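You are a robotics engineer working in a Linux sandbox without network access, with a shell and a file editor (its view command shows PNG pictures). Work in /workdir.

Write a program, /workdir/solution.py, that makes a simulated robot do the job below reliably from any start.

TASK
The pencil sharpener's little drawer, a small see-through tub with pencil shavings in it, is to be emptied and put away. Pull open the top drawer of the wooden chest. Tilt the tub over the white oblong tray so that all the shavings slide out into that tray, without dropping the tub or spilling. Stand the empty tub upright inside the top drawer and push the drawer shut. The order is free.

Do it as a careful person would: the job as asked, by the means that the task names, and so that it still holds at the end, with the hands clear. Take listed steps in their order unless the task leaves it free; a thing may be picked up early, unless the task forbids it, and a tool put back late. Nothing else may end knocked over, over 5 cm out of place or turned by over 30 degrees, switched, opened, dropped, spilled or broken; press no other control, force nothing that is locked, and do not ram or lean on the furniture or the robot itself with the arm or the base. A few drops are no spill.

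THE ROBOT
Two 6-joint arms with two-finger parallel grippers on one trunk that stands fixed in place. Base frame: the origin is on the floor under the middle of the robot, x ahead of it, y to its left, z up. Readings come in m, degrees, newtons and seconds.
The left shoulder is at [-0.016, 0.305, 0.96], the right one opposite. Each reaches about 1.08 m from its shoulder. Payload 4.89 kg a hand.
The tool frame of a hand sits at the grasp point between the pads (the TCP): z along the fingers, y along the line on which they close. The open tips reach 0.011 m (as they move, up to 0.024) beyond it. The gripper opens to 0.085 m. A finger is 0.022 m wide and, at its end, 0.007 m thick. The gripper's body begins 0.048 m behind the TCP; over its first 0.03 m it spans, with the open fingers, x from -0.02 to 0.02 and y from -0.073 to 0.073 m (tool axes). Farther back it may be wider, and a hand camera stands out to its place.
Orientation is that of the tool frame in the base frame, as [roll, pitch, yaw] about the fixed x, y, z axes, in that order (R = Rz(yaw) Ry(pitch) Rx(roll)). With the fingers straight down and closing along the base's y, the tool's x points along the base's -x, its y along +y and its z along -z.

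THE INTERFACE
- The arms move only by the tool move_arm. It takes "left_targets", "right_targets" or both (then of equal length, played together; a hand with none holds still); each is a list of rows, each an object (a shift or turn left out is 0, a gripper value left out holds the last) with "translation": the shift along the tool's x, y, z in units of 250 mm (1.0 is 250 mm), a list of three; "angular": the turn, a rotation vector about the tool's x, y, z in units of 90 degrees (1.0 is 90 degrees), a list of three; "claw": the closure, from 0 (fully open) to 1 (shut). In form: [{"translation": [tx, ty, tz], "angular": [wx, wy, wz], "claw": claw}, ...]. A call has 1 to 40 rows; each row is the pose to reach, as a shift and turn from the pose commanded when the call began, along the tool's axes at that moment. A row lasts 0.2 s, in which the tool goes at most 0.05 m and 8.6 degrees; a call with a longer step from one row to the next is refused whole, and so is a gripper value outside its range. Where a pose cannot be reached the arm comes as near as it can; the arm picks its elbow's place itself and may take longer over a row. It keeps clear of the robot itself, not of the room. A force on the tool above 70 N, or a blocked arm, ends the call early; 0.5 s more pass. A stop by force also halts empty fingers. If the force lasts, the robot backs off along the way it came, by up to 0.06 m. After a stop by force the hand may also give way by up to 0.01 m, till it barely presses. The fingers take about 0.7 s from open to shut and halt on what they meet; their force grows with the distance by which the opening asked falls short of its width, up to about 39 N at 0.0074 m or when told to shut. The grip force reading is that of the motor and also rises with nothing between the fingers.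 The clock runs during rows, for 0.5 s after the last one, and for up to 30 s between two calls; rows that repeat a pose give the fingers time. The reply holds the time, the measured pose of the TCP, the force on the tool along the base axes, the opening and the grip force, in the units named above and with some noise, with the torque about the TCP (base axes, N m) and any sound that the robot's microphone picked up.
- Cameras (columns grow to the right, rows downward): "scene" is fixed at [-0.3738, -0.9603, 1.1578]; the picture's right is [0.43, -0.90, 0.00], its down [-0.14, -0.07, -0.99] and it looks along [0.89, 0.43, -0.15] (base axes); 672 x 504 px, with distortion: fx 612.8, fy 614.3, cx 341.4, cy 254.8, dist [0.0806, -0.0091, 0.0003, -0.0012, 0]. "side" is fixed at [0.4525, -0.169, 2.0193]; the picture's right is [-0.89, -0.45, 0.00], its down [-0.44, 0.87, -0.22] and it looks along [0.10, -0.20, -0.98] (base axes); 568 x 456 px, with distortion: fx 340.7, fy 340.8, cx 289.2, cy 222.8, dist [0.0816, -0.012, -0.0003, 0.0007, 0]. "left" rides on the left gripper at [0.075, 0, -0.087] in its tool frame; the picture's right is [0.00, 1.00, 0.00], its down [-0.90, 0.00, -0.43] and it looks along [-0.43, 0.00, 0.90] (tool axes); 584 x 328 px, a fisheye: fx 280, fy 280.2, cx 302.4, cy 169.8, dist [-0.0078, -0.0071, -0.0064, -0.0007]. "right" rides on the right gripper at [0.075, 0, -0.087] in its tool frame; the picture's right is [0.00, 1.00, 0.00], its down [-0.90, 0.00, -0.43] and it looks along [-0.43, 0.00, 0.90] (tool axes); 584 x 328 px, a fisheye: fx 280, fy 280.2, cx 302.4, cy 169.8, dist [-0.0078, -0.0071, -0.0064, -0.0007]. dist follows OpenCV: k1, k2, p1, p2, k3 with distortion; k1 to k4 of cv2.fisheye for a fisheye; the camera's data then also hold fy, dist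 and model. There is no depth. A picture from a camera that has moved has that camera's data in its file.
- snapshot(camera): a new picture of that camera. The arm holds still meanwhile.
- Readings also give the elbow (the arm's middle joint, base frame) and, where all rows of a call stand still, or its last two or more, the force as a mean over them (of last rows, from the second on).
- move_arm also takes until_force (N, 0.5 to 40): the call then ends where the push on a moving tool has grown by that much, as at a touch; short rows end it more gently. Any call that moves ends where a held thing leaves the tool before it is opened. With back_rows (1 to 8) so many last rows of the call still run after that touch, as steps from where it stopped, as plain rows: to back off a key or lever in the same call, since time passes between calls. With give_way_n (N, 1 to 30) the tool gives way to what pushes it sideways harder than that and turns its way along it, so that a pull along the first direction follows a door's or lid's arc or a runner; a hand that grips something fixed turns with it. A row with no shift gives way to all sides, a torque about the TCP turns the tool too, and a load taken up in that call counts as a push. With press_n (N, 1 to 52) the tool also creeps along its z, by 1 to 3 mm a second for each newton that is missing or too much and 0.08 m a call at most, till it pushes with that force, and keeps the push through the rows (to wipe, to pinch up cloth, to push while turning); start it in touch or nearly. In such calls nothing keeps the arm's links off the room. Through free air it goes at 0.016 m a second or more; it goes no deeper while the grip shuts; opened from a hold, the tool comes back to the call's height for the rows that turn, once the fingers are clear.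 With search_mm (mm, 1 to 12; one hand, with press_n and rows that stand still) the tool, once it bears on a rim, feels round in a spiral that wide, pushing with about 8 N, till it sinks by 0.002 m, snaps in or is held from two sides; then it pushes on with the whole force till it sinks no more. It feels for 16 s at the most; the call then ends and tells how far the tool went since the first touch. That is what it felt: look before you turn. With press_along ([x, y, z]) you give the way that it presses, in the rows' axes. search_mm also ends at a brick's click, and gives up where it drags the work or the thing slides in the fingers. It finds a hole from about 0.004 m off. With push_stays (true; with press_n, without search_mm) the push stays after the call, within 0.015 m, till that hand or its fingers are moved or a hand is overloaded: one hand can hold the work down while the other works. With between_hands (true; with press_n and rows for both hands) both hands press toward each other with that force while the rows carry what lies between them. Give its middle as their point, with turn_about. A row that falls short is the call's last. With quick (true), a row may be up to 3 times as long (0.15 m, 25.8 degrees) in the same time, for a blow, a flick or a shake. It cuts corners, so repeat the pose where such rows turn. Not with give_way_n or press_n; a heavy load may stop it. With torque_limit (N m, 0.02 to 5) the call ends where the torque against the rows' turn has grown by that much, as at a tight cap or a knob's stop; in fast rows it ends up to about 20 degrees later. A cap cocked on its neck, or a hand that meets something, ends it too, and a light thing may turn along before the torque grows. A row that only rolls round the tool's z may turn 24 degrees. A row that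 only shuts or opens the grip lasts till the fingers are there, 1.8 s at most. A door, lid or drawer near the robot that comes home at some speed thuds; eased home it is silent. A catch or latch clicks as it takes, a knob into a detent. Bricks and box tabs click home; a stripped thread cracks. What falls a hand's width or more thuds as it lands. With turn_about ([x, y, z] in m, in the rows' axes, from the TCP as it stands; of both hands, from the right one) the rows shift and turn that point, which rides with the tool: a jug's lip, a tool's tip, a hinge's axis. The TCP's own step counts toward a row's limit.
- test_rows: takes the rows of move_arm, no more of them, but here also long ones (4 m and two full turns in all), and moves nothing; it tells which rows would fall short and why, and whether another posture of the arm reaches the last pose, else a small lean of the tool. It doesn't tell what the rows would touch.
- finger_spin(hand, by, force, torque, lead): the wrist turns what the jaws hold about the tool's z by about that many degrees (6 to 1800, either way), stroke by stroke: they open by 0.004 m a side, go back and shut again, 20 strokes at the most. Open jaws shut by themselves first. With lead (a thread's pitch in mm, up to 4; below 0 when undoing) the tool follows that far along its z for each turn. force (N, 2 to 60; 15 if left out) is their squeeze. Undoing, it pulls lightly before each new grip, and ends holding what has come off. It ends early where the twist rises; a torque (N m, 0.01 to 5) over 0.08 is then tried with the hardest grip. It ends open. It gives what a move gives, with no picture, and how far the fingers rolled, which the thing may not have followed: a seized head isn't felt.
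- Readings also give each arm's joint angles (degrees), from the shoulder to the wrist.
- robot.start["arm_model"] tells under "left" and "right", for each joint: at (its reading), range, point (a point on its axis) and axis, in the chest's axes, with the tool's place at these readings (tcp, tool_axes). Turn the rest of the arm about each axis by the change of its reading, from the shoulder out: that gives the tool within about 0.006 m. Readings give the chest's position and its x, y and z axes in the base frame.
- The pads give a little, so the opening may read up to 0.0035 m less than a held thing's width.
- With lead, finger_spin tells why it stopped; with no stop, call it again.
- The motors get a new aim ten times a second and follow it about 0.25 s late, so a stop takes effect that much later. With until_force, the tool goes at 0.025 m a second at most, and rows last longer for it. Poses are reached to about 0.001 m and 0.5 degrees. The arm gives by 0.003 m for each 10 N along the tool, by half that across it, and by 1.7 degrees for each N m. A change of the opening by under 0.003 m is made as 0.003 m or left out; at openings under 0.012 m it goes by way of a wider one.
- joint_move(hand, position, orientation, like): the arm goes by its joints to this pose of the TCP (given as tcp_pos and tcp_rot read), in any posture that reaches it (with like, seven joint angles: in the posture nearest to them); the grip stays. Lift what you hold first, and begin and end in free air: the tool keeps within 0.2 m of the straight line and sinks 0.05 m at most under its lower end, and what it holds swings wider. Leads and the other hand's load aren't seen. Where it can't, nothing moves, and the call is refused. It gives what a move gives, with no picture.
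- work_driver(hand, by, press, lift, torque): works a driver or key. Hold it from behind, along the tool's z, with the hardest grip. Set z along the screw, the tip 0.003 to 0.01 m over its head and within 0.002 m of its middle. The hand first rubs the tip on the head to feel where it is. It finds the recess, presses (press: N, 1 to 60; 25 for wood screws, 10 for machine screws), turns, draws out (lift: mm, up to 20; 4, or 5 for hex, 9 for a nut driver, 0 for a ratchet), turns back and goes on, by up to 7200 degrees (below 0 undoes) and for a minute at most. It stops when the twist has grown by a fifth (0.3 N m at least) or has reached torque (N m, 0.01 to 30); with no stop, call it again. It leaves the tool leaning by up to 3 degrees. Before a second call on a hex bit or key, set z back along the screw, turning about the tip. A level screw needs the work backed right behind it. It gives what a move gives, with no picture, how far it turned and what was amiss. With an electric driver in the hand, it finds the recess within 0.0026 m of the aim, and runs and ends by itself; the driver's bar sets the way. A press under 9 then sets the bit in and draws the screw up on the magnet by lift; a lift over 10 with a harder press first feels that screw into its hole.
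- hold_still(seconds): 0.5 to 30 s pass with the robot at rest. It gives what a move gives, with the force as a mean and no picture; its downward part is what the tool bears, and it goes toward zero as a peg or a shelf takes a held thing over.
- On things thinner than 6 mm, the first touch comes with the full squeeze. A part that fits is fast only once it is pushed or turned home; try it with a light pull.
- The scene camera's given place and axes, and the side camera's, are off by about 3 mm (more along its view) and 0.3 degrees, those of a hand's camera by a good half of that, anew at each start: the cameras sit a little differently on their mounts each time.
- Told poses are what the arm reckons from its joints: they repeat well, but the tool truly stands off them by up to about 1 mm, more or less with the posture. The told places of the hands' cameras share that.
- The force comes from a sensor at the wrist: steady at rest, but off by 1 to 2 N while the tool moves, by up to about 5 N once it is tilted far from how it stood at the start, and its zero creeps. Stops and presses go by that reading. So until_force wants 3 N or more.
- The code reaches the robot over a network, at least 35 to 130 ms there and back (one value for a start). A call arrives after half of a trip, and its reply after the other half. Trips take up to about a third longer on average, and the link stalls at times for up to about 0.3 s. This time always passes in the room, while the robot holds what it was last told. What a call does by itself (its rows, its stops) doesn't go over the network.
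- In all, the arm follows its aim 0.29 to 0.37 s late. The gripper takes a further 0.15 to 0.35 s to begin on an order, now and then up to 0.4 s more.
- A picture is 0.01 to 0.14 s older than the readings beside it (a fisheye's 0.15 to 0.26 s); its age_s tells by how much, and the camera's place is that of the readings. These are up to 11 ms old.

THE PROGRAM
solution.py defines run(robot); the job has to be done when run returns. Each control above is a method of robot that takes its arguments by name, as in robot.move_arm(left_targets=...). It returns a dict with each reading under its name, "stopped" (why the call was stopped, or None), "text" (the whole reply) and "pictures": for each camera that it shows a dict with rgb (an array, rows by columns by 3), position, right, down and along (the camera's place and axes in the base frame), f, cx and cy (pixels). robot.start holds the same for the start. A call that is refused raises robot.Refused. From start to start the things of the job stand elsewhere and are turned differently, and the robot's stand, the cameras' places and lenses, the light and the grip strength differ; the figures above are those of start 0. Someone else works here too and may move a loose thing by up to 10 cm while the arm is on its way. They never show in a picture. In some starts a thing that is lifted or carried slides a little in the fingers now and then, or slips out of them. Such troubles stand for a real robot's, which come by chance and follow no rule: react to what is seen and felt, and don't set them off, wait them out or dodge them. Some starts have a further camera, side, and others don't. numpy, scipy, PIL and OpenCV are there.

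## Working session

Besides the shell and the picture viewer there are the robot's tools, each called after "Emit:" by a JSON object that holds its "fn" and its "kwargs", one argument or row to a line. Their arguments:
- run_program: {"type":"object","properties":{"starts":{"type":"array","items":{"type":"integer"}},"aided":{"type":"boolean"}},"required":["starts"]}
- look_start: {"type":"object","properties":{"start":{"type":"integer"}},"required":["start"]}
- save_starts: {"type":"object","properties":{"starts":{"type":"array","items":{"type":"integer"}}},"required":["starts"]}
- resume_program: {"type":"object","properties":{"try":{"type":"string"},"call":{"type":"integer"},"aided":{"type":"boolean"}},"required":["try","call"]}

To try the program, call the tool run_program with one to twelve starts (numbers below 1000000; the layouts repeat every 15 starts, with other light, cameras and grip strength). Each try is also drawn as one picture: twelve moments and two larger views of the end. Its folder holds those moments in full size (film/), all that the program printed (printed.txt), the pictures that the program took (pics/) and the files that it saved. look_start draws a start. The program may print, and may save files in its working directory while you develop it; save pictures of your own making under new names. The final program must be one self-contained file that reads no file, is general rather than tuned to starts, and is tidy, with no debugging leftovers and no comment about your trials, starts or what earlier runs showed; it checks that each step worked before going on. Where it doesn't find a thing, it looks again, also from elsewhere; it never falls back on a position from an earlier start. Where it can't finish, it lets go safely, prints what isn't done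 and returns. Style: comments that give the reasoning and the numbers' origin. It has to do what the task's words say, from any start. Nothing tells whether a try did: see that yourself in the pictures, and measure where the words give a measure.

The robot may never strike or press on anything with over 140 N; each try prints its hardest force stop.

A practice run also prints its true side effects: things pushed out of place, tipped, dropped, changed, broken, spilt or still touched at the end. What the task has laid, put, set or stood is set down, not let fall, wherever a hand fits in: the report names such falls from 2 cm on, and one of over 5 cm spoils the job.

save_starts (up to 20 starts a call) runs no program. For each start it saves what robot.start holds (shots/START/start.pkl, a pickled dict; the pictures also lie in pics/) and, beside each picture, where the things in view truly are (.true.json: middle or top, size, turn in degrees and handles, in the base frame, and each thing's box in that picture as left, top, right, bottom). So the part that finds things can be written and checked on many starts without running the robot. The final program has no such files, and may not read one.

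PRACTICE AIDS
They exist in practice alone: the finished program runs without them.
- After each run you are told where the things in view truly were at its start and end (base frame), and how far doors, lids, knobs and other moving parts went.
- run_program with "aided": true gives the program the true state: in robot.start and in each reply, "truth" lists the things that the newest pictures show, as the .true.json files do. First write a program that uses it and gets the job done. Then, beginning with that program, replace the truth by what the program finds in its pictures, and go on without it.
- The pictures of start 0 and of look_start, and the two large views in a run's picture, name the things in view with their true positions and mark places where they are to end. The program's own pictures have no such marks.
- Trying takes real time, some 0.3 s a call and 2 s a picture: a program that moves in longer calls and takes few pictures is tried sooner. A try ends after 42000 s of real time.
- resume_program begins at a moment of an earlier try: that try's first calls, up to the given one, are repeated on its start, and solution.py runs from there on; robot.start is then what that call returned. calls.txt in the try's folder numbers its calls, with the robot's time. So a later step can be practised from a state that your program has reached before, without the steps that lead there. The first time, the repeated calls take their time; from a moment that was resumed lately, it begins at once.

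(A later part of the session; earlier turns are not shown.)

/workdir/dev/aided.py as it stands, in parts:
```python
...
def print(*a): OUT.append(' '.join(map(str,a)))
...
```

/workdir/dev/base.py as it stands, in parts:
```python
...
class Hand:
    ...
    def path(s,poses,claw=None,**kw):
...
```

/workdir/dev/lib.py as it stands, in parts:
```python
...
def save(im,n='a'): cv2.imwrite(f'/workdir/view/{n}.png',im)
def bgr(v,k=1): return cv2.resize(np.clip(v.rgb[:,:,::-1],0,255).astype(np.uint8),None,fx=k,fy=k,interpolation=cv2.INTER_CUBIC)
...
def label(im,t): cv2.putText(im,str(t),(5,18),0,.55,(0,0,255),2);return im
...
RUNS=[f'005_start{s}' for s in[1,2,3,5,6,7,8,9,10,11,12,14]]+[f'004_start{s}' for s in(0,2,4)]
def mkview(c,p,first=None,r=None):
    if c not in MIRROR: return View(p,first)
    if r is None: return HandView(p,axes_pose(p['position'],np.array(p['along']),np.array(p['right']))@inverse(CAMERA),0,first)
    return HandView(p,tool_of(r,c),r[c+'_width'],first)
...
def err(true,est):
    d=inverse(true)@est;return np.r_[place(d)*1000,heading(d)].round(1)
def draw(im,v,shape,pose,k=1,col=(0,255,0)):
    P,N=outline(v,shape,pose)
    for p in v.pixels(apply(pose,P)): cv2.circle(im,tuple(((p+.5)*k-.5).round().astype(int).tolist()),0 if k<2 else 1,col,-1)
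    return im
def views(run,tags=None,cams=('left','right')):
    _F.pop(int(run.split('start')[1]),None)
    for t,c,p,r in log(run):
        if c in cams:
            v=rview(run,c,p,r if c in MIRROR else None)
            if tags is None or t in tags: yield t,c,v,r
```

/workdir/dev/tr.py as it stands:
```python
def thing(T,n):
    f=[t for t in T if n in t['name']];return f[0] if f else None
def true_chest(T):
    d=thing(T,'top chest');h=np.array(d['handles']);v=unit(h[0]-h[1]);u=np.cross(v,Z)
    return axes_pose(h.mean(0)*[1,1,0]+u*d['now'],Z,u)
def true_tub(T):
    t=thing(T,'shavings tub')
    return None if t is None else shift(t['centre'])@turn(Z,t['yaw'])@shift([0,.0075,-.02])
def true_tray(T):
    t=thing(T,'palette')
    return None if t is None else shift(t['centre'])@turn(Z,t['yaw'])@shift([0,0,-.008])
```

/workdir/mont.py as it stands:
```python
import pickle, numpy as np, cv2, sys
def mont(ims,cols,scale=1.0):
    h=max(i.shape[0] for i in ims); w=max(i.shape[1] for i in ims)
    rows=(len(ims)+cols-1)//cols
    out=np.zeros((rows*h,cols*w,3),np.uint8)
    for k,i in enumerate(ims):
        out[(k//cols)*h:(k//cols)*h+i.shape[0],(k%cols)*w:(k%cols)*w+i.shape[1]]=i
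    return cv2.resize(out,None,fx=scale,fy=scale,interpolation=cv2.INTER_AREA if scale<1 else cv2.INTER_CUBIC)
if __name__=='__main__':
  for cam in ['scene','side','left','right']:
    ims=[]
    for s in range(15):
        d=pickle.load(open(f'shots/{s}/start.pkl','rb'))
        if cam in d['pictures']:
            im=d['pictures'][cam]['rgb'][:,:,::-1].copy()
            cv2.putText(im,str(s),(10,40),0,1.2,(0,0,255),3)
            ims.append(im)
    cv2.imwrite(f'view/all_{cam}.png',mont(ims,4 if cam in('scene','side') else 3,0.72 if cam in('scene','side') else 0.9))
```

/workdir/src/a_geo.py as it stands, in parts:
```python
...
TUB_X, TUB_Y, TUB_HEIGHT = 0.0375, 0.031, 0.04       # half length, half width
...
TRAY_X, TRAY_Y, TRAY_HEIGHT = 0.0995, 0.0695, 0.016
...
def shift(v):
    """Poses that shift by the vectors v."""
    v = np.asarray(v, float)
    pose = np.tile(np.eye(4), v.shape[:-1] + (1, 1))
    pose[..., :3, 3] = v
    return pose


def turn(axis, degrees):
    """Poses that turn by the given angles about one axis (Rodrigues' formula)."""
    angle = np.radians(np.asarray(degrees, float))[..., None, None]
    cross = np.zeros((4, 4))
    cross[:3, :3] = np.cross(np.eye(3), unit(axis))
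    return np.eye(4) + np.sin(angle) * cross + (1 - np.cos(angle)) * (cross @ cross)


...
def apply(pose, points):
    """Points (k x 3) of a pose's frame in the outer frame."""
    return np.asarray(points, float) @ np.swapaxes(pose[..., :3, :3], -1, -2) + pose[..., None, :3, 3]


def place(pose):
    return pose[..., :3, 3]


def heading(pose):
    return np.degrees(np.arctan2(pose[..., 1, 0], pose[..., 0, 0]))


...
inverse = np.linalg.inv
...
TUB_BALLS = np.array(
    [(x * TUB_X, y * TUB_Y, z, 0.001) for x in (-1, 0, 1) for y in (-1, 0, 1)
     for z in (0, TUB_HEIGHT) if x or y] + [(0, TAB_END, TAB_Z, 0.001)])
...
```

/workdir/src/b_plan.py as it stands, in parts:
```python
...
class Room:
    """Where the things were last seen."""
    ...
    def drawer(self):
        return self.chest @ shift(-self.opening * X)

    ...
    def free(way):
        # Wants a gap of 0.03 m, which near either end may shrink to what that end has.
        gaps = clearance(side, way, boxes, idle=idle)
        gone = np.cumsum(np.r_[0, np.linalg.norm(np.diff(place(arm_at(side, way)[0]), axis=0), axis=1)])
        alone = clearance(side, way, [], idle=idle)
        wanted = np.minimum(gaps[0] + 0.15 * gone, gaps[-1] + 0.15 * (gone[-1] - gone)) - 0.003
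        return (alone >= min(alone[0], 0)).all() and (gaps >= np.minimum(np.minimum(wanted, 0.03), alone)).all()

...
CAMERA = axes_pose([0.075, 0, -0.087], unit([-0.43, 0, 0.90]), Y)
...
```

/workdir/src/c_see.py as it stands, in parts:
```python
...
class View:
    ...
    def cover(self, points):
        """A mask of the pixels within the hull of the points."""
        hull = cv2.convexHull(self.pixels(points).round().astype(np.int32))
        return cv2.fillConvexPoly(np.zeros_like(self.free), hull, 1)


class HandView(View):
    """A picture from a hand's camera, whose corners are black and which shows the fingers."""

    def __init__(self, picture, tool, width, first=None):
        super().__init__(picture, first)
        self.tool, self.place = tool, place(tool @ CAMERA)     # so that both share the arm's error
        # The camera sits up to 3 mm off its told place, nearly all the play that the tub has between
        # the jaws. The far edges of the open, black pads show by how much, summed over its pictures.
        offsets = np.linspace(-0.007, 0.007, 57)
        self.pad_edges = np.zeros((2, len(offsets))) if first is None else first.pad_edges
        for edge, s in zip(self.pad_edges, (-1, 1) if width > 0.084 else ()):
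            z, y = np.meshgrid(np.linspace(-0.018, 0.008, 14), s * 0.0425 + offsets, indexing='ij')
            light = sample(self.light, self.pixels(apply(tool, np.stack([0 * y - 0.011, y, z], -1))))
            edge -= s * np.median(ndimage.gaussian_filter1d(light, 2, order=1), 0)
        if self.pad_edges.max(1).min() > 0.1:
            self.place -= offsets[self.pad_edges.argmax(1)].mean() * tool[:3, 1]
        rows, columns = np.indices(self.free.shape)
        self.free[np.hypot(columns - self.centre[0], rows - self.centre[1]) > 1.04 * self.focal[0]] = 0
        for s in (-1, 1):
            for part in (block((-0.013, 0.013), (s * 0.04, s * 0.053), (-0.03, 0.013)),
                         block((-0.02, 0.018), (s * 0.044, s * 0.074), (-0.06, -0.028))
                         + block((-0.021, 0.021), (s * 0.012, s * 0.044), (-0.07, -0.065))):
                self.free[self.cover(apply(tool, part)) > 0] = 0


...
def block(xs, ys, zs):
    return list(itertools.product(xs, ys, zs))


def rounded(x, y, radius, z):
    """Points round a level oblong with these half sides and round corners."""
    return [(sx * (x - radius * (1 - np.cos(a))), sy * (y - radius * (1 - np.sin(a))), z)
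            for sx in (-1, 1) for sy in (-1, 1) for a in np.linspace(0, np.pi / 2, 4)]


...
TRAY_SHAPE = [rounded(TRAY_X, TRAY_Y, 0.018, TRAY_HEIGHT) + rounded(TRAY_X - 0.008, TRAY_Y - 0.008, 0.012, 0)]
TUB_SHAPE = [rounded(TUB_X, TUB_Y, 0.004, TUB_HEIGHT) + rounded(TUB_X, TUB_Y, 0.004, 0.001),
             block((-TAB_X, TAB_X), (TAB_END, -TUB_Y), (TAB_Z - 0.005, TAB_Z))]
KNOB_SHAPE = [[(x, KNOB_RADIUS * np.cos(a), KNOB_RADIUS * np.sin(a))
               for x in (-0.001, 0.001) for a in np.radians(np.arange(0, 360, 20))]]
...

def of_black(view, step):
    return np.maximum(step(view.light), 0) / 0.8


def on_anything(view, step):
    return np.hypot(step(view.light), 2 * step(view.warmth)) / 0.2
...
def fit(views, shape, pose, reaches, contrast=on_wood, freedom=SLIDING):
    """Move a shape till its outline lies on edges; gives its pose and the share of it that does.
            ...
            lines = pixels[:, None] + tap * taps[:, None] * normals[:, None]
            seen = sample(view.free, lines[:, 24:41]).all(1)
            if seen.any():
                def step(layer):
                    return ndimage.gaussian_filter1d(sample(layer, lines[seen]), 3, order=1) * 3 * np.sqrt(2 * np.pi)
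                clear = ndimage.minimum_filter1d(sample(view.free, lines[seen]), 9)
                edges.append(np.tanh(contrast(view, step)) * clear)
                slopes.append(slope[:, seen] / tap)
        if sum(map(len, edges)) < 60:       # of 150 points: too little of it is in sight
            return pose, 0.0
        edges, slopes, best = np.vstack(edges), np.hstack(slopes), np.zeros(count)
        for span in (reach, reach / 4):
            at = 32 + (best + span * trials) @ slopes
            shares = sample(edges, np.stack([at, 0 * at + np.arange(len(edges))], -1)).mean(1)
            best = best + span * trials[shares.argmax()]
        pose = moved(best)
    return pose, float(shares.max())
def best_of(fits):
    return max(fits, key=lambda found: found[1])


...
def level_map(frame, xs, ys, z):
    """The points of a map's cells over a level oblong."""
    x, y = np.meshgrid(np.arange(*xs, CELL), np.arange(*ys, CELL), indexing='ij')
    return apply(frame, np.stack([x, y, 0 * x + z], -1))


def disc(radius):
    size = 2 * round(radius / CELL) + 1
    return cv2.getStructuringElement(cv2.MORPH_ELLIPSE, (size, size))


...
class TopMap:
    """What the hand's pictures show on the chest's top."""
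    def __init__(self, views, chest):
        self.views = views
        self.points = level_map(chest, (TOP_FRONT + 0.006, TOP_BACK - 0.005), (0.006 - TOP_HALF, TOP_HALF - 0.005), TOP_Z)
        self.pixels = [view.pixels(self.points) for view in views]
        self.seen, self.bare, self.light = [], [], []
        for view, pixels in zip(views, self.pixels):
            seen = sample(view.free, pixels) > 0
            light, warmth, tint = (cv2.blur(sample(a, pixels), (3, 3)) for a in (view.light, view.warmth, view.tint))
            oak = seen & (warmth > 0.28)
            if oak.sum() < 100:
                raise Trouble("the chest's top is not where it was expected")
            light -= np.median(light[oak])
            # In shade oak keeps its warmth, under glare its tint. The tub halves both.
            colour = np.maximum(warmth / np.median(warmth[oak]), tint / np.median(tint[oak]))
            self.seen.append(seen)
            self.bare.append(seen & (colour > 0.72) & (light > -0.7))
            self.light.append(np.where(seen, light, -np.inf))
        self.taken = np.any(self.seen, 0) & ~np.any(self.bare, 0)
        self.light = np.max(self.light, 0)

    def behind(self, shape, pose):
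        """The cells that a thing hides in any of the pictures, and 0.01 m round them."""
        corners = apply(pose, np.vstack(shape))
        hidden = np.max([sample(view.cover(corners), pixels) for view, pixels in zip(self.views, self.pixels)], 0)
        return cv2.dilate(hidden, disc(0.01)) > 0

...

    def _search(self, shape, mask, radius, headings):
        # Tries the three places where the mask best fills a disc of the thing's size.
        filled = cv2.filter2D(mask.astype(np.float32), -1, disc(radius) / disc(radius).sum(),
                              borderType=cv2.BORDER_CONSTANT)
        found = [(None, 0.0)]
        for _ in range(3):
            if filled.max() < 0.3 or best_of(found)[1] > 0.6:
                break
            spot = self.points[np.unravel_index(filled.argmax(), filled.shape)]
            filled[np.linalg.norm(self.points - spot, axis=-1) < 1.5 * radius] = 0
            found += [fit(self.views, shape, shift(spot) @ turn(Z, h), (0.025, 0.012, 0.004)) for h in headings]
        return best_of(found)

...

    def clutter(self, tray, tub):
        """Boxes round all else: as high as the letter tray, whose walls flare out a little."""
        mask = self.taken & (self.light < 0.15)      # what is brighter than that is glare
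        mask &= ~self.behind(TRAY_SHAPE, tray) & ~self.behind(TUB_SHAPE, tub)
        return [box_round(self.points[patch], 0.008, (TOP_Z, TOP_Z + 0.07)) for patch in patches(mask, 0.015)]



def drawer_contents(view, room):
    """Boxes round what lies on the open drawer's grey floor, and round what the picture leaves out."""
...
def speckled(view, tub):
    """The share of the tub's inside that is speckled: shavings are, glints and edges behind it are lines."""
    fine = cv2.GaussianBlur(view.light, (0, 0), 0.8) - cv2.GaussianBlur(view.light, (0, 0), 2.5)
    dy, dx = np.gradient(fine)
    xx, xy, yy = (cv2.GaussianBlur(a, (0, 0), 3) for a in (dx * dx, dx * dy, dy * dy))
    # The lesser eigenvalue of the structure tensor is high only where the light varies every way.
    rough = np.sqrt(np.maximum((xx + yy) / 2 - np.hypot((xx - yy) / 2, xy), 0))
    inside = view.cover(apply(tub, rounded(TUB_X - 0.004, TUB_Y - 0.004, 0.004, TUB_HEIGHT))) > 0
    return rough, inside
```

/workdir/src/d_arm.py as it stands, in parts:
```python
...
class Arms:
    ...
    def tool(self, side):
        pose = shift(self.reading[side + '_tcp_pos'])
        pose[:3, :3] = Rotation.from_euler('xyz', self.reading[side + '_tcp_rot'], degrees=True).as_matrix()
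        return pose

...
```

View /workdir/view/a.png

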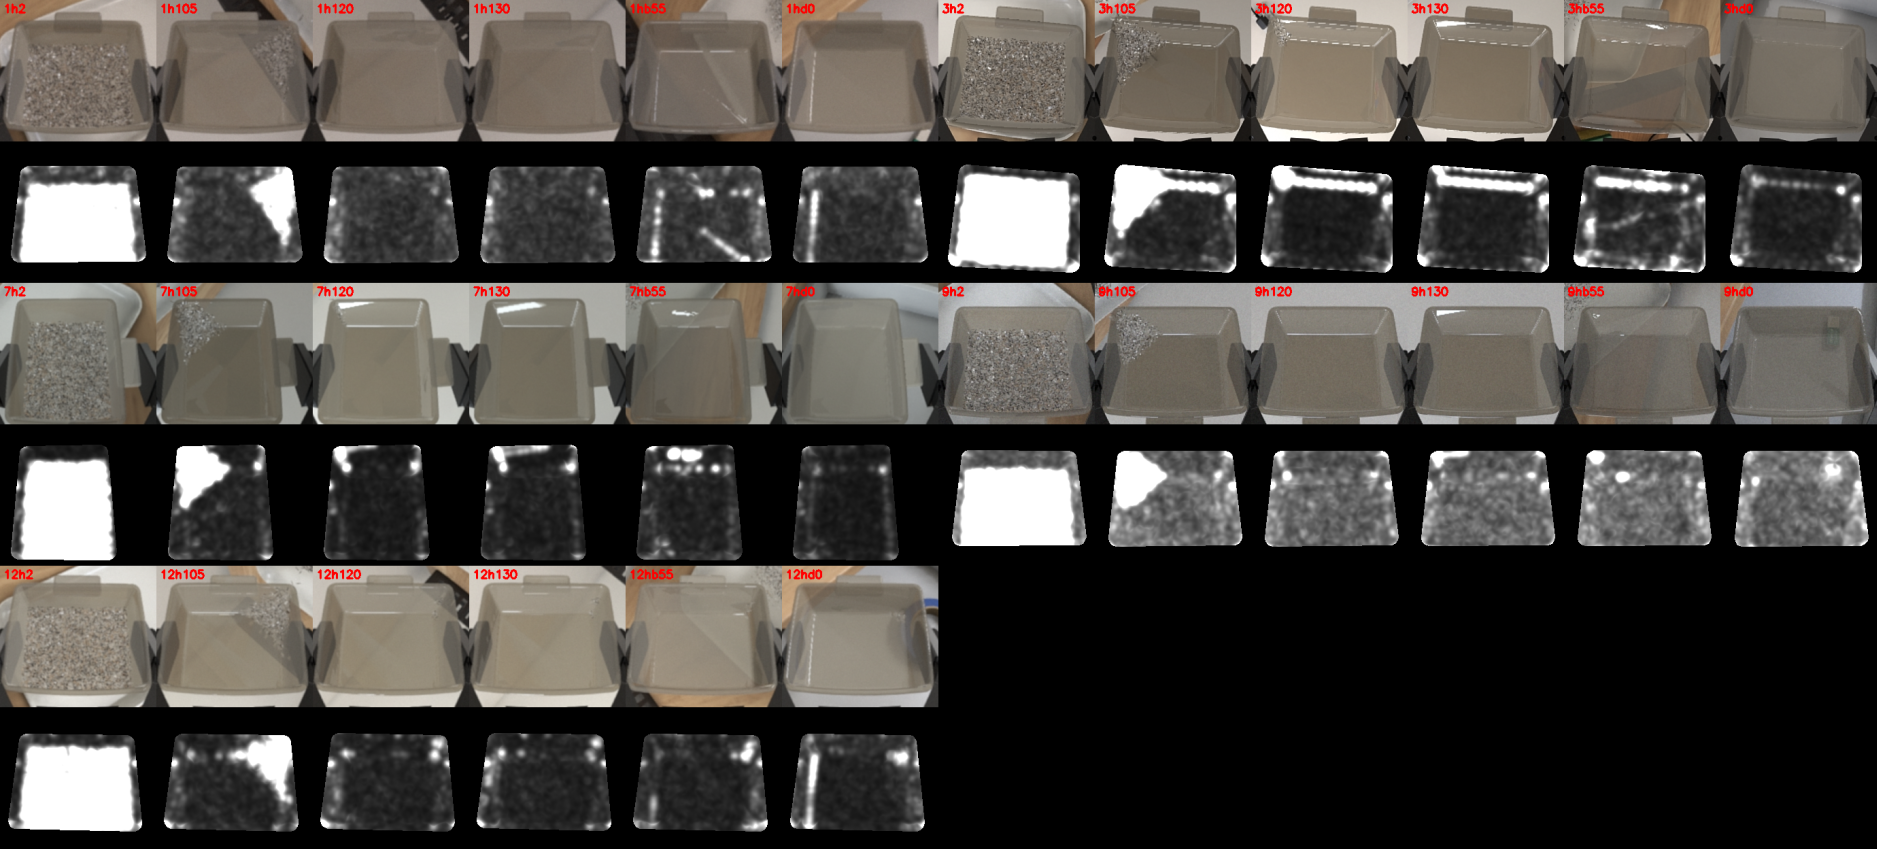

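```bash
cd /workdir && python3 - <<'EOF'
p='src/c_see.py';s=open(p).read()
s=s.replace('''    inside = view.cover(apply(tub, rounded(TUB_X - 0.004, TUB_Y - 0.004, 0.004, TUB_HEIGHT))) > 0
    return rough, inside
''','''    # Shavings give 0.015 and more, the camera's grain 0.005 at most.
    patchy = cv2.morphologyEx((rough > 0.009).astype(np.uint8), cv2.MORPH_OPEN, np.ones((21, 21), np.uint8))
    return patchy[view.cover(apply(tub, rounded(TUB_X - 0.004, TUB_Y - 0.004, 0.004, TUB_HEIGHT))) > 0].mean()


def seen_grasp(view, grasp):
    """The grasp as the hand's camera shows it. Between the pads the tub can slide and swivel."""
    freedom = (grasp[:3, 0], grasp[:3, 2]), (grasp[:3, 1],)
    tub, share = best_of(fit([view], TUB_SHAPE, view.tool @ turn(Y, swivel) @ inverse(grasp), reaches, on_anything, freedom)
                         for swivel in (0, -8, 8, -20, 20) for reaches in ((0.004, 0.003), (0.015, 0.006, 0.003)))
    return inverse(tub) @ view.tool, share
''')
s=s.replace("if sum(map(len, edges)) < 60: ","if sum(map(len, edges)) < 40: ")
a=s.index("    def _search(self");b=s.index("    def clutter(self")
s=s[:a]+'''    def _best_cover(self, votes, foot):
        means = cv2.filter2D(votes.astype(np.float32), -1, foot / foot.sum(), borderType=cv2.BORDER_CONSTANT)
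        return self.points[np.unravel_index(means.argmax(), means.shape)], means.max()

    def tray(self):
        # Pale cells speak for the tray and others against it; those out of sight count half.
        votes = np.where(np.any(self.seen, 0), self.taken & (self.light > -0.35), 0.5)
        found = []
        for angle in range(0, 180, 12):
            cells = level_map(turn(Z, heading(self.chest) - angle), (-0.12, 0.121), (-0.12, 0.121), 0)
            spot, mean = self._best_cover(votes, (np.abs(cells) <= (TRAY_X, TRAY_Y, 1)).all(-1))
            found.append((shift(spot) @ turn(Z, angle), mean))
        found.sort(key=lambda f: -f[1])
        return best_of(fit(self.views, TRAY_SHAPE, pose, (0.025, 0.012, 0.004)) for pose, _ in found[:3])

    def tub(self, tray):
        # Tries the three places where grey cells best fill a disc of the tub's size.
        votes = self.taken & (self.light > -0.6) & ~self.behind(TRAY_SHAPE, tray)
        found = [(None, 0.0)]
        for _ in range(3):
            spot, mean = self._best_cover(votes, disc(0.04))
            if mean > 0.3:
                found += [fit(self.views, TUB_SHAPE, shift(spot) @ turn(Z, angle), (0.025, 0.012, 0.004))
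                          for angle in range(0, 360, 30)]
            votes &= np.linalg.norm(self.points - spot, axis=-1) > 0.05
        return best_of(found)

'''+s[b:]
s=s.replace("        self.views = views\n","        self.views, self.chest = views, chest\n")
s=s.replace('''        return cv2.fillConvexPoly(np.zeros_like(self.free), hull, 1)
''','''        return cv2.fillConvexPoly(np.zeros_like(self.free), hull, 1)

    def without(self, pose, points):
        """Leaves out what a thing before the camera hides."""
        self.free[self.cover(apply(pose, points)) > 0] = 0
        return self
''')
s=s.replace('''            for part in (block((-0.013, 0.013), (s * 0.04, s * 0.053), (-0.03, 0.013)),
                         block((-0.02, 0.018), (s * 0.044, s * 0.074), (-0.06, -0.028))
                         + block((-0.021, 0.021), (s * 0.012, s * 0.044), (-0.07, -0.065))):
                self.free[self.cover(apply(tool, part)) > 0] = 0
''','''            self.without(tool, block((-0.013, 0.013), (s * (width / 2 - 0.003), s * 0.053), (-0.03, 0.013)))
            self.without(tool, block((-0.02, 0.018), (s * width / 2, s * 0.074), (-0.06, -0.028))
                         + block((-0.021, 0.021), (s * 0.012, s * 0.044), (-0.07, -0.065)))
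''')
s=s.replace("KNOB_SHAPE = ","HELD_TUB = TUB_BALLS[:, :3] * 1.06        # what it hides from the hand's camera\nKNOB_SHAPE = ")
s=s.replace('''def of_black(view, step):
    return np.maximum(step(view.light), 0) / 0.8


''','')
open(p,'w').write(s)
p='dev/lib.py';s=open(p).read()
s=s.replace("@inverse(CAMERA),0,first)","@inverse(CAMERA),0.0839,first)")
open(p,'w').write(s)
EOF
cat > dev/t.py <<'EOF'
import sys;sys.path.insert(0,'/workdir/dev')
from lib import *
ims=[];rng=np.random.default_rng(0)
for run in RUNS[:12]:
    o=[];o2=[];o3=[];t0=time.time()
    for t,c,v,r in views(run,['in','h0','h1','h2','h60','h105','h120','h130','hb55','hb0','hd0','hd1','hr0','hr1']):
        if t=='in':
            C=true_chest(r['truth']);room=Room(C);room.opening=thing(r['truth'],'top chest')['now']
            print(run[9:],'contents',[(apply(inverse(room.drawer()),[place(inverse(b[0]))])[0,:2].round(2).tolist(),b[1][:2].round(3).tolist()) for b in drawer_contents(v,room)]);continue
        if t[:2]=='hr':
            T=true_tub(r['truth'])
            if T is None: print('   none',t);continue
            b,q=fit([v],TUB_SHAPE,T@shift([.004,-.004,0]),(.015,.006,.003),on_anything)
            alt=[fit([v],TUB_SHAPE,T@shift(d),(.015,.006,.003),on_anything)[1] for d in([.04,0,0],[0,.04,0],[-.1,0,0],[0,-.1,0])]
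            print('   ',t,err(T,b),round(q,2),np.round(alt,2));ims.append(label(draw(bgr(v),v,TUB_SHAPE,b),run[9:]+t));continue
        if t=='h0': g=inverse(true_tub(r['truth']))@v.tool
        T=v.tool@inverse(g)
        S=g@shift([rng.uniform(-.008,.008),0,rng.uniform(-.008,.008)])@turn(Y,rng.uniform(-12,12))
        g2,q=seen_grasp(v,S)
        d=inverse(g2)@g;o.append('%s %.0f %.0f %.0f° %.2f'%(t,d[0,3]*1e3,d[2,3]*1e3,np.degrees(np.arcsin(d[0,2])),q))
        o2.append('%s %.3f'%(t,speckled(v,T)))
        if t in('h1','h2','h60') and true_tray(r['truth']) is not None:
            v.without(T,HELD_TUB);R=true_tray(r['truth'])
            a,qa=fit([v],TRAY_SHAPE,R@shift([.005,.005,0]),(.02,.008,.004));b,qb=TopMap([v],C).tray()
            o3.append(f'{t} {err(R,a)} {qa:.2f} {err(R,b)} {qb:.2f}')
    print('    ',' | '.join(o));print('    ',' | '.join(o2));print('    ',' | '.join(o3),round(time.time()-t0))
save(mont(ims,4,.68))
EOF
python3 dev/t.py; cp view/a.png view/b.png; python3 dev/t_top.py
```

```text
1 contents [([0.19, -0.22], [0.08, 0.073]), ([0.13, 0.05], [0.031, 0.035]), ([0.17, -0.26], [0.024, 0.034]), ([0.25, 0.26], [0.079, 0.063]), ([0.19, -0.3], [0.045, 0.054])]
    hr0 [ 0.8  0.5  0.  -0.4] 0.67 [0.21 0.21 0.14 0.24]
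    hr1 [1.  0.5 0.  0. ] 0.62 [0.25 0.19 0.37 0.2 ]
     h0 -0 -2 -2° 0.92 | h1 -0 -2 -2° 0.89 | h2 -1 -1 -0° 0.89 | h60 -0 -1 -0° 0.90 | h105 0 -2 -2° 0.87 | h120 0 -2 -1° 0.84 | h130 1 -2 -2° 0.87 | hb55 -0 -2 -1° 0.93 | hb0 -0 -2 -2° 0.86 | hd0 -1 -1 0° 0.86 | hd1 4 -4 -18° 0.78
     h0 0.681 | h1 0.675 | h2 0.677 | h60 0.655 | h105 0.108 | h120 0.001 | h130 0.000 | hb55 0.000 | hb0 0.000 | hd0 0.000 | hd1 0.000
     h1 [5. 5. 0. 0.] 0.00 [-20.7  -7.8   0.   -4. ] 0.00 | h2 [-0.2  0.5  0.   0. ] 0.80 [-0.4 -0.1  0.  -0.3] 0.79 | h60 [5. 5. 0. 0.] 0.00 [-8.3 -7.9  0.  -4. ] 0.00 2
2 contents [([0.19, -0.22], [0.079, 0.079]), ([0.19, -0.25], [0.054, 0.032]), ([0.13, 0.05], [0.031, 0.035]), ([0.18, 0.25], [0.088, 0.129])]
    hr0 [ 2.3 -0.4  0.   0.4] 0.48 [0.19 0.22 0.   0.09]
    hr1 [ 3.6 -1.2  0.   0. ] 0.65 [0.27 0.21 0.   0.16]
     h0 1 2 -3° 0.96 | h1 1 3 -3° 0.95 | h2 1 2 -3° 0.91 | h60 1 3 -3° 0.90 | h105 1 3 -3° 0.93 | h120 -0 4 -0° 0.95 | h130 -0 4 -0° 0.96 | hb55 0 3 -0° 0.92 | hb0 1 2 -3° 0.89 | hd0 1 3 -3° 0.79 | hd1 1 2 -3° 0.82
     h0 0.759 | h1 0.757 | h2 0.752 | h60 0.767 | h105 0.147 | h120 0.000 | h130 0.000 | hb55 0.000 | hb0 0.007 | hd0 0.000 | hd1 0.000
     h1 [5. 5. 0. 0.] 0.00 [-6.3 -2.7  0.  -0.2] 0.56 | h2 [-1.2 -2.   0.   0.5] 0.83 [-1.1 -2.1  0.   0.5] 0.83 | h60 [25.  -1.6  0.   0.9] 0.68 [23.2 -1.5  0.   0.9] 0.67 2
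3 contents [([0.19, -0.22], [0.079, 0.074]), ([0.13, 0.05], [0.031, 0.035]), ([0.17, -0.25], [0.025, 0.036]), ([0.22, -0.25], [0.022, 0.022]), ([0.25, 0.26], [0.081, 0.065]), ([0.19, -0.3], [0.055, 0.046])]
    hr0 [-1.3 -1.6  0.   0.4] 0.45 [0.22 0.19 0.26 0.23]
    hr1 [-0.3 -3.1  0.   0. ] 0.66 [0.16 0.24 0.15 0.12]
     h0 -1 4 -1° 0.97 | h1 -0 3 -3° 0.96 | h2 -0 2 -2° 0.87 | h60 -1 4 -1° 0.94 | h105 -1 4 -1° 0.96 | h120 -1 4 -1° 0.97 | h130 -1 4 -1° 0.98 | hb55 -1 4 -0° 0.93 | hb0 0 1 -2° 0.79 | hd0 -1 4 -1° 0.75 | hd1 -1 4 -0° 0.76
     h0 0.727 | h1 0.727 | h2 0.723 | h60 0.741 | h105 0.170 | h120 0.027 | h130 0.000 | hb55 0.002 | hb0 0.016 | hd0 0.000 | hd1 0.000
     h1 [5. 5. 0. 0.] 0.00 [10.2 -1.8  0.  25. ] 0.00 | h2 [ 2.8 -0.5  0.  -0.1] 0.68 [  2.8  -0.6   0.  179.9] 0.68 | h60 [5. 5. 0. 0.] 0.00 [   6.6    0.5    0.  -179. ] 0.00 2
5 contents [([0.19, -0.23], [0.081, 0.078]), ([0.19, -0.26], [0.031, 0.055]), ([0.13, 0.05], [0.031, 0.035]), ([0.18, 0.25], [0.099, 0.069]), ([0.08, -0.32], [0.024, 0.024])]
    hr0 [-1.1 -2.7  0.   1.5] 0.64 [0.23 0.27 0.27 0.  ]
    hr1 [-0.7 -2.1  0.   0.8] 0.54 [0.14 0.24 0.37 0.  ]
     h0 -1 -3 1° 0.83 | h1 1 -5 -3° 0.84 | h2 0 -4 -4° 0.96 | h60 1 -5 -4° 0.92 | h105 -0 -3 -0° 0.79 | h120 0 -5 -4° 0.88 | h130 0 -5 -4° 0.91 | hb55 1 -4 -5° 0.92 | hb0 1 -5 -4° 0.91 | hd0 -2 -1 -10° 0.82 | hd1 -4 1 -0° 0.76
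     h0 0.684 | h1 0.688 | h2 0.673 | h60 0.716 | h105 0.130 | h120 0.000 | h130 0.000 | hb55 0.000 | hb0 0.000 | hd0 0.000 | hd1 0.000
     h1 [5. 5. 0. 0.] 0.00 [-91.7 -38.6   0.   -3. ] 0.00 | h2 [-1.7 -0.5  0.   0.4] 0.68 [-156.  -148.6    0.    76.2] 0.24 | h60 [ 1.  -0.   0.  -1.5] 0.91 [ 5.  -2.4  0.  -3. ] 0.00 2
6 contents [([0.19, -0.22], [0.081, 0.076]), ([0.19, -0.26], [0.032, 0.055]), ([0.13, 0.05], [0.031, 0.035]), ([0.2, 0.25], [0.093, 0.116]), ([0.26, -0.29], [0.054, 0.052])]
    hr0 [-0.3 -1.4  0.  -0. ] 0.66 [0.27 0.25 0.2  0.  ]
    hr1 [-0.5 -0.6  0.  -0. ] 0.61 [0.26 0.24 0.12 0.  ]
     h0 -1 -0 -0° 0.91 | h1 -1 0 1° 0.89 | h2 -1 0 1° 0.94 | h60 -0 -1 -3° 0.91 | h105 -0 -1 -2° 0.91 | h120 -0 -1 -2° 0.91 | h130 -0 -1 -2° 0.92 | hb55 0 -1 -4° 0.88 | hb0 -0 -0 -3° 0.89 | hd0 -0 -1 -1° 0.86 | hd1 3 -6 -13° 0.86
     h0 0.693 | h1 0.698 | h2 0.695 | h60 0.736 | h105 0.135 | h120 0.000 | h130 0.000 | hb55 0.000 | hb0 0.000 | hd0 0.000 | hd1 0.000
     h1 [5. 5. 0. 0.] 0.00 [ -18.7   -4.3    0.  -178. ] 0.00 | h2 [ 0.3 -0.2  0.   0.1] 0.87 [   0.2   -0.3    0.  -180. ] 0.87 | h60 [0.8 0.5 0.  0. ] 0.82 [   0.7    0.6    0.  -179.9] 0.82 2
7 contents [([0.2, -0.22], [0.072, 0.08]), ([0.13, 0.05], [0.032, 0.034]), ([0.19, -0.26], [0.03, 0.052]), ([0.11, 0.27], [0.075, 0.059]), ([0.16, -0.3], [0.055, 0.045])]
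    hr0 [-0.7 -1.6  0.   0. ] 0.52 [0.2  0.21 0.   0.13]
    hr1 [ 0.1 -1.2  0.  -0.8] 0.48 [0.22 0.18 0.   0.1 ]
     h0 1 0 -3° 0.87 | h1 2 -1 -4° 0.81 | h2 1 0 -3° 0.78 | h60 2 -0 -5° 0.73 | h105 1 -1 -3° 0.82 | h120 1 -1 -4° 0.81 | h130 1 -2 -3° 0.83 | hb55 2 -1 -4° 0.72 | hb0 1 0 -3° 0.77 | hd0 2 -5 0° 0.73 | hd1 2 -5 0° 0.52
     h0 0.730 | h1 0.730 | h2 0.729 | h60 0.773 | h105 0.156 | h120 0.000 | h130 0.000 | hb55 0.000 | hb0 0.000 | hd0 0.000 | hd1 0.000
     h1 [5. 5. 0. 0.] 0.00 [13.6 13.4  0.  -2. ] 0.00 | h2 [ 0. -1.  0.  0.] 0.81 [ 0.2 -1.   0.  -0. ] 0.81 | h60 [-0.3 -0.2  0.   0. ] 0.68 [-0.2 -0.2  0.   0.2] 0.68 2
8 contents [([0.19, -0.22], [0.079, 0.079]), ([0.13, 0.05], [0.033, 0.032]), ([0.19, -0.26], [0.03, 0.05]), ([0.18, 0.25], [0.09, 0.129]), ([0.29, -0.29], [0.028, 0.021])]
    hr0 [ 0.6 -1.9  0.   0.2] 0.54 [0.22 0.24 0.28 0.2 ]
    hr1 [ 0.2 -4.   0.   1.1] 0.54 [0.2 0.2 0.2 0.2]
     h0 1 1 -0° 0.87 | h1 1 1 -0° 0.83 | h2 1 1 -0° 0.82 | h60 1 1 -1° 0.90 | h105 1 1 -1° 0.93 | h120 1 1 -1° 0.94 | h130 1 1 -1° 0.96 | hb55 1 2 -0° 0.86 | hb0 1 1 -0° 0.76 | hd0 1 1 -0° 0.73 | hd1 2 1 -1° 0.69
     h0 0.711 | h1 0.707 | h2 0.707 | h60 0.765 | h105 0.133 | h120 0.003 | h130 0.003 | hb55 0.001 | hb0 0.002 | hd0 0.000 | hd1 0.000
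     h1 [-2.   0.   0.   0.7] 0.81 [  -2.1   -0.3    0.  -179.5] 0.80 | h2 [-1.5  0.3  0.  -0.1] 0.86 [ -1.2   0.3   0.  180. ] 0.87 | h60 [-3.5 -0.4  0.  -0. ] 0.81 [  17.3   -0.3    0.  -179.8] 0.77 2
9 contents [([0.19, -0.23], [0.082, 0.077]), ([0.19, -0.26], [0.032, 0.055]), ([0.13, 0.05], [0.035, 0.031]), ([0.16, -0.24], [0.022, 0.022]), ([0.15, 0.26], [0.086, 0.098])]
    hr0 [-0.1 -1.2  0.  -0. ] 0.76 [0.28 0.3  0.2  0.  ]
    hr1 [-0.1 -0.1  0.   0.6] 0.62 [0.31 0.27 0.19 0.  ]
     h0 -1 -2 -3° 0.94 | h1 -1 -2 -2° 0.93 | h2 -1 -2 -3° 0.88 | h60 -1 -2 -2° 0.88 | h105 -1 -1 -2° 0.94 | h120 -1 -1 -2° 0.96 | h130 -1 -1 -2° 0.96 | hb55 -2 0 2° 0.82 | hb0 -1 -1 -4° 0.86 | hd0 9 -9 -31° 0.84 | hd1 -2 -0 1° 0.82
     h0 0.690 | h1 0.701 | h2 0.693 | h60 0.690 | h105 0.156 | h120 0.000 | h130 0.001 | hb55 0.000 | hb0 0.002 | hd0 0.000 | hd1 0.001
     h1 [-2.  -0.8  0.  -0.2] 0.65 [ -2.1  -0.7   0.  179.5] 0.65 | h2 [-1.  -1.2  0.  -0.1] 0.78 [ -1.   -1.2   0.  179.7] 0.77 | h60 [-0.5 -0.3  0.  -0.5] 0.63 [ -0.6  -0.4   0.  179.3] 0.64 2
10 contents [([0.19, -0.23], [0.079, 0.079]), ([0.19, -0.26], [0.055, 0.031]), ([0.13, 0.05], [0.035, 0.031]), ([0.18, 0.25], [0.09, 0.123]), ([0.28, -0.29], [0.043, 0.023])]
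    hr0 [-3.1 -0.6  0.  -0.4] 0.43 [0.26 0.24 0.   0.09]
    hr1 [-1.1 -0.2  0.   0. ] 0.6 [0.24 0.2  0.   0.15]
     h0 -3 -2 -2° 0.94 | h1 -3 -2 -2° 0.93 | h2 -2 -1 -3° 0.79 | h60 -3 -1 -3° 0.87 | h105 -3 -1 -3° 0.85 | h120 -3 -1 -1° 0.93 | h130 -4 -1 -1° 0.93 | hb55 -3 -1 -2° 0.87 | hb0 -3 -1 -2° 0.78 | hd0 -2 -2 -1° 0.77 | hd1 -2 -3 -2° 0.62
     h0 0.708 | h1 0.706 | h2 0.703 | h60 0.754 | h105 0.147 | h120 0.000 | h130 0.000 | hb55 0.020 | hb0 0.000 | hd0 0.000 | hd1 0.000
     h1 [1.8 4.  0.  0. ] 0.70 [   1.9    4.2    0.  -179.8] 0.70 | h2 [ 1.8  3.8  0.  -0.2] 0.83 [  2.    3.8   0.  179.8] 0.83 | h60 [1.  2.  0.  0.4] 0.81 [   3.1   -3.5    0.  -177. ] 0.00 2
11 contents [([0.19, -0.22], [0.079, 0.074]), ([0.13, 0.05], [0.035, 0.031]), ([0.17, -0.25], [0.024, 0.035]), ([0.22, -0.25], [0.022, 0.022]), ([0.25, 0.26], [0.079, 0.062]), ([0.19, -0.3], [0.055, 0.048])]
    hr0 [ 0.2 -2.1  0.   0.4] 0.53 [0.26 0.29 0.3  0.25]
    hr1 [-0.1 -3.3  0.   0.6] 0.67 [0.21 0.2  0.23 0.19]
     h0 -0 4 0° 0.93 | h1 -0 4 0° 0.92 | h2 -0 4 0° 0.77 | h60 -0 4 -1° 0.91 | h105 -0 4 -0° 0.94 | h120 -0 4 0° 0.95 | h130 -0 4 0° 0.95 | hb55 -0 4 -1° 0.87 | hb0 -0 4 0° 0.75 | hd0 -0 4 -0° 0.79 | hd1 0 4 -0° 0.75
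     h0 0.736 | h1 0.735 | h2 0.732 | h60 0.751 | h105 0.139 | h120 0.000 | h130 0.000 | hb55 0.000 | hb0 0.000 | hd0 0.000 | hd1 0.000
     h1 [ 0.5 -3.3  0.  -0.1] 0.73 [ 0.2 -3.3  0.  -0.1] 0.73 | h2 [ 0.  -1.7  0.   0.7] 0.85 [ 0.3 -1.8  0.   0.9] 0.85 | h60 [-1.3 -1.   0.   1.2] 0.59 [-1.3 -1.1  0.   1.2] 0.59 2
12 contents [([0.19, -0.22], [0.072, 0.08]), ([0.13, 0.05], [0.031, 0.035]), ([0.2, -0.26], [0.037, 0.025]), ([0.11, 0.27], [0.058, 0.074]), ([0.17, -0.3], [0.057, 0.048])]
    hr0 [-0.5 -2.9  0.   1.7] 0.67 [0.18 0.35 0.31 0.29]
    hr1 [ 1.2 -2.9  0.   1.1] 0.64 [0.28 0.16 0.42 0.19]
     h0 2 1 -1° 0.90 | h1 2 1 -0° 0.89 | h2 2 1 -0° 0.88 | h60 3 0 -1° 0.82 | h105 2 1 -1° 0.85 | h120 2 1 -1° 0.84 | h130 2 1 -1° 0.87 | hb55 3 1 -2° 0.82 | hb0 2 1 -0° 0.87 | hd0 2 1 -1° 0.86 | hd1 2 1 -0° 0.79
     h0 0.731 | h1 0.733 | h2 0.718 | h60 0.710 | h105 0.111 | h120 0.000 | h130 0.000 | hb55 0.000 | hb0 0.000 | hd0 0.000 | hd1 0.000
     h1 [-0.5 -3.8  0.  -0.1] 0.73 [-0.4 -3.9  0.  -0.1] 0.73 | h2 [-1.2 -2.5  0.   0.1] 0.89 [-1.3 -2.8  0.  -0.1] 0.89 | h60 [ 5.  5.  0. -0.] 0.00 [-13.6  -0.9   0.   -8. ] 0.00 2
14 contents [([0.18, -0.22], [0.081, 0.066]), ([0.19, -0.25], [0.033, 0.055]), ([0.13, 0.05], [0.035, 0.031]), ([0.14, 0.26], [0.087, 0.084])]
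    hr0 [-1.1 -3.2  0.  -0. ] 0.53 [0.26 0.39 0.37 0.33]
    hr1 [ 0.2 -2.7  0.  -0.4] 0.61 [0.15 0.27 0.35 0.39]
     h0 -0 4 -1° 0.95 | h1 -0 4 -0° 0.92 | h2 5 -2 -19° 0.78 | h60 -0 4 -1° 0.90 | h105 -1 5 -0° 0.92 | h120 -0 5 -0° 0.95 | h130 -0 5 -0° 0.95 | hb55 -0 4 -1° 0.88 | hb0 4 -5 -4° 0.81 | hd0 -0 3 -1° 0.77 | hd1 -1 4 0° 0.74
     h0 0.716 | h1 0.717 | h2 0.725 | h60 0.755 | h105 0.135 | h120 0.000 | h130 0.000 | hb55 0.000 | hb0 0.000 | hd0 0.000 | hd1 0.000
     h1 [-1.3  0.7  0.   0.4] 0.70 [-1.3  0.8  0.   0.3] 0.70 | h2 [-2.   0.   0.   0.1] 0.78 [-2.1  0.   0.  -0.1] 0.79 | h60 [5. 5. 0. 0.] 0.00 [ 1.7  0.1  0.  10. ] 0.00 2
1 [-1.1  0.7  0.  -0.1] 0.51 tray [-1.3  0.2  0.  -0.2] 0.7 tub [-1.7 -1.3  0.  -0. ] 0.5 [0.34 0.35 0.35] 1 False 0.5s
2 [3.2 4.1 0.  0. ] 0.52 tray [-0.2 -3.6  0.  -0. ] 0.79 tub [ 4.8  0.1  0.  -0.4] 0.56 [0.39 0.46 0.34] 1 True 0.5s
3 [ 0.7 -0.9  0.  -0.1] 0.55 tray [  1.1   1.4   0.  179.9] 0.75 tub [ 0.2 -1.   0.  -1. ] 0.54 [0.36 0.45 0.34] 1 False 0.6s
5 [-0.5  2.2  0.  -0. ] 0.51 tray [ 0.1  0.3  0.  -0.2] 0.82 tub [ 0.3 -0.   0.   0.1] 0.45 [0.35 0.33 0.3 ] 1 False 0.5s
6 [-0.8 -4.8  0.   0.2] 0.52 tray [   1.4    0.5    0.  -180. ] 0.77 tub [ 0.7 -0.4  0.   0.2] 0.52 [0.29 0.4  0.28] 1 False 0.6s
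7 [ 0.2  0.3  0.  -0. ] 0.46 tray [-0.3 -0.5  0.   0.3] 0.67 tub [ 0.1 -2.   0.   1.2] 0.39 [0.26 0.38 0.29] 1 False 0.6s
8 [-1.6  2.9  0.   0.2] 0.43 tray [  -2.2   -0.5    0.  -179.7] 0.73 tub [ 0.5 -1.9  0.  -0.4] 0.5 [0.3  0.33 0.25] 1 True 0.7s
9 [-0.5  0.1  0.  -0.1] 0.4 tray [-3.  -0.4  0.  -0.5] 0.75 tub [-1.6 -3.   0.   0.5] 0.53 [0.32 0.45 0.35] 1 False 0.6s
10 [-3.3  1.9  0.  -0.2] 0.5 tray [   3.     0.8    0.  -179.4] 0.82 tub [-2.3  0.3  0.   0.4] 0.58 [0.37 0.48 0.38] 1 True 0.6s
11 [-0.7  3.3  0.  -0. ] 0.41 tray [0.4 0.  0.  0.3] 0.77 tub [-0.4 -1.6  0.   1.6] 0.48 [0.29 0.32 0.35] 1 True 0.6s
12 [0.1 5.8 0.  0.2] 0.45 tray [ 4.6 -1.   0.   0.8] 0.78 tub [ 4.2  1.1  0.  -0.1] 0.53 [0.35 0.41 0.34] 1 False 1.0s
14 [ 2.8 -3.3  0.  -0.1] 0.4 tray [-0.4  2.   0.  -0.4] 0.77 tub [-2.5  1.4  0.   1.2] 0.41 [0.3  0.29 0.28] 1 False 0.6s
0 [2.  3.6 0.  0.2] 0.36 tray [  -1.3    0.6    0.  -179.9] 0.81 tub [-1.6 -0.7  0.  -1.2] 0.48 [0.31 0.41 0.27] 1 False 0.7s
2 [3.5 3.6 0.  0.1] 0.52 tray [-0.4 -3.7  0.   0.3] 0.79 tub [ 4.6 -0.5  0.  -0.2] 0.56 [0.38 0.46 0.35] 1 True 0.7s
4 [ 0.8  4.7  0.  -0.1] 0.53 tray [ 3.2  1.8  0.  -0. ] 0.74 tub [-1.1 -4.9  0.  -0.5] 0.55 [0.34 0.42 0.32] 1 False 0.7s/workdir/dev/lib.py:14: RuntimeWarning: overflow encountered in multiply
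  def gray(a,lo,hi): return cv2.cvtColor(np.clip((np.nan_to_num(a)-lo)/(hi-lo)*255,0,255).astype(np.uint8),cv2.COLOR_GRAY2BGR)
```

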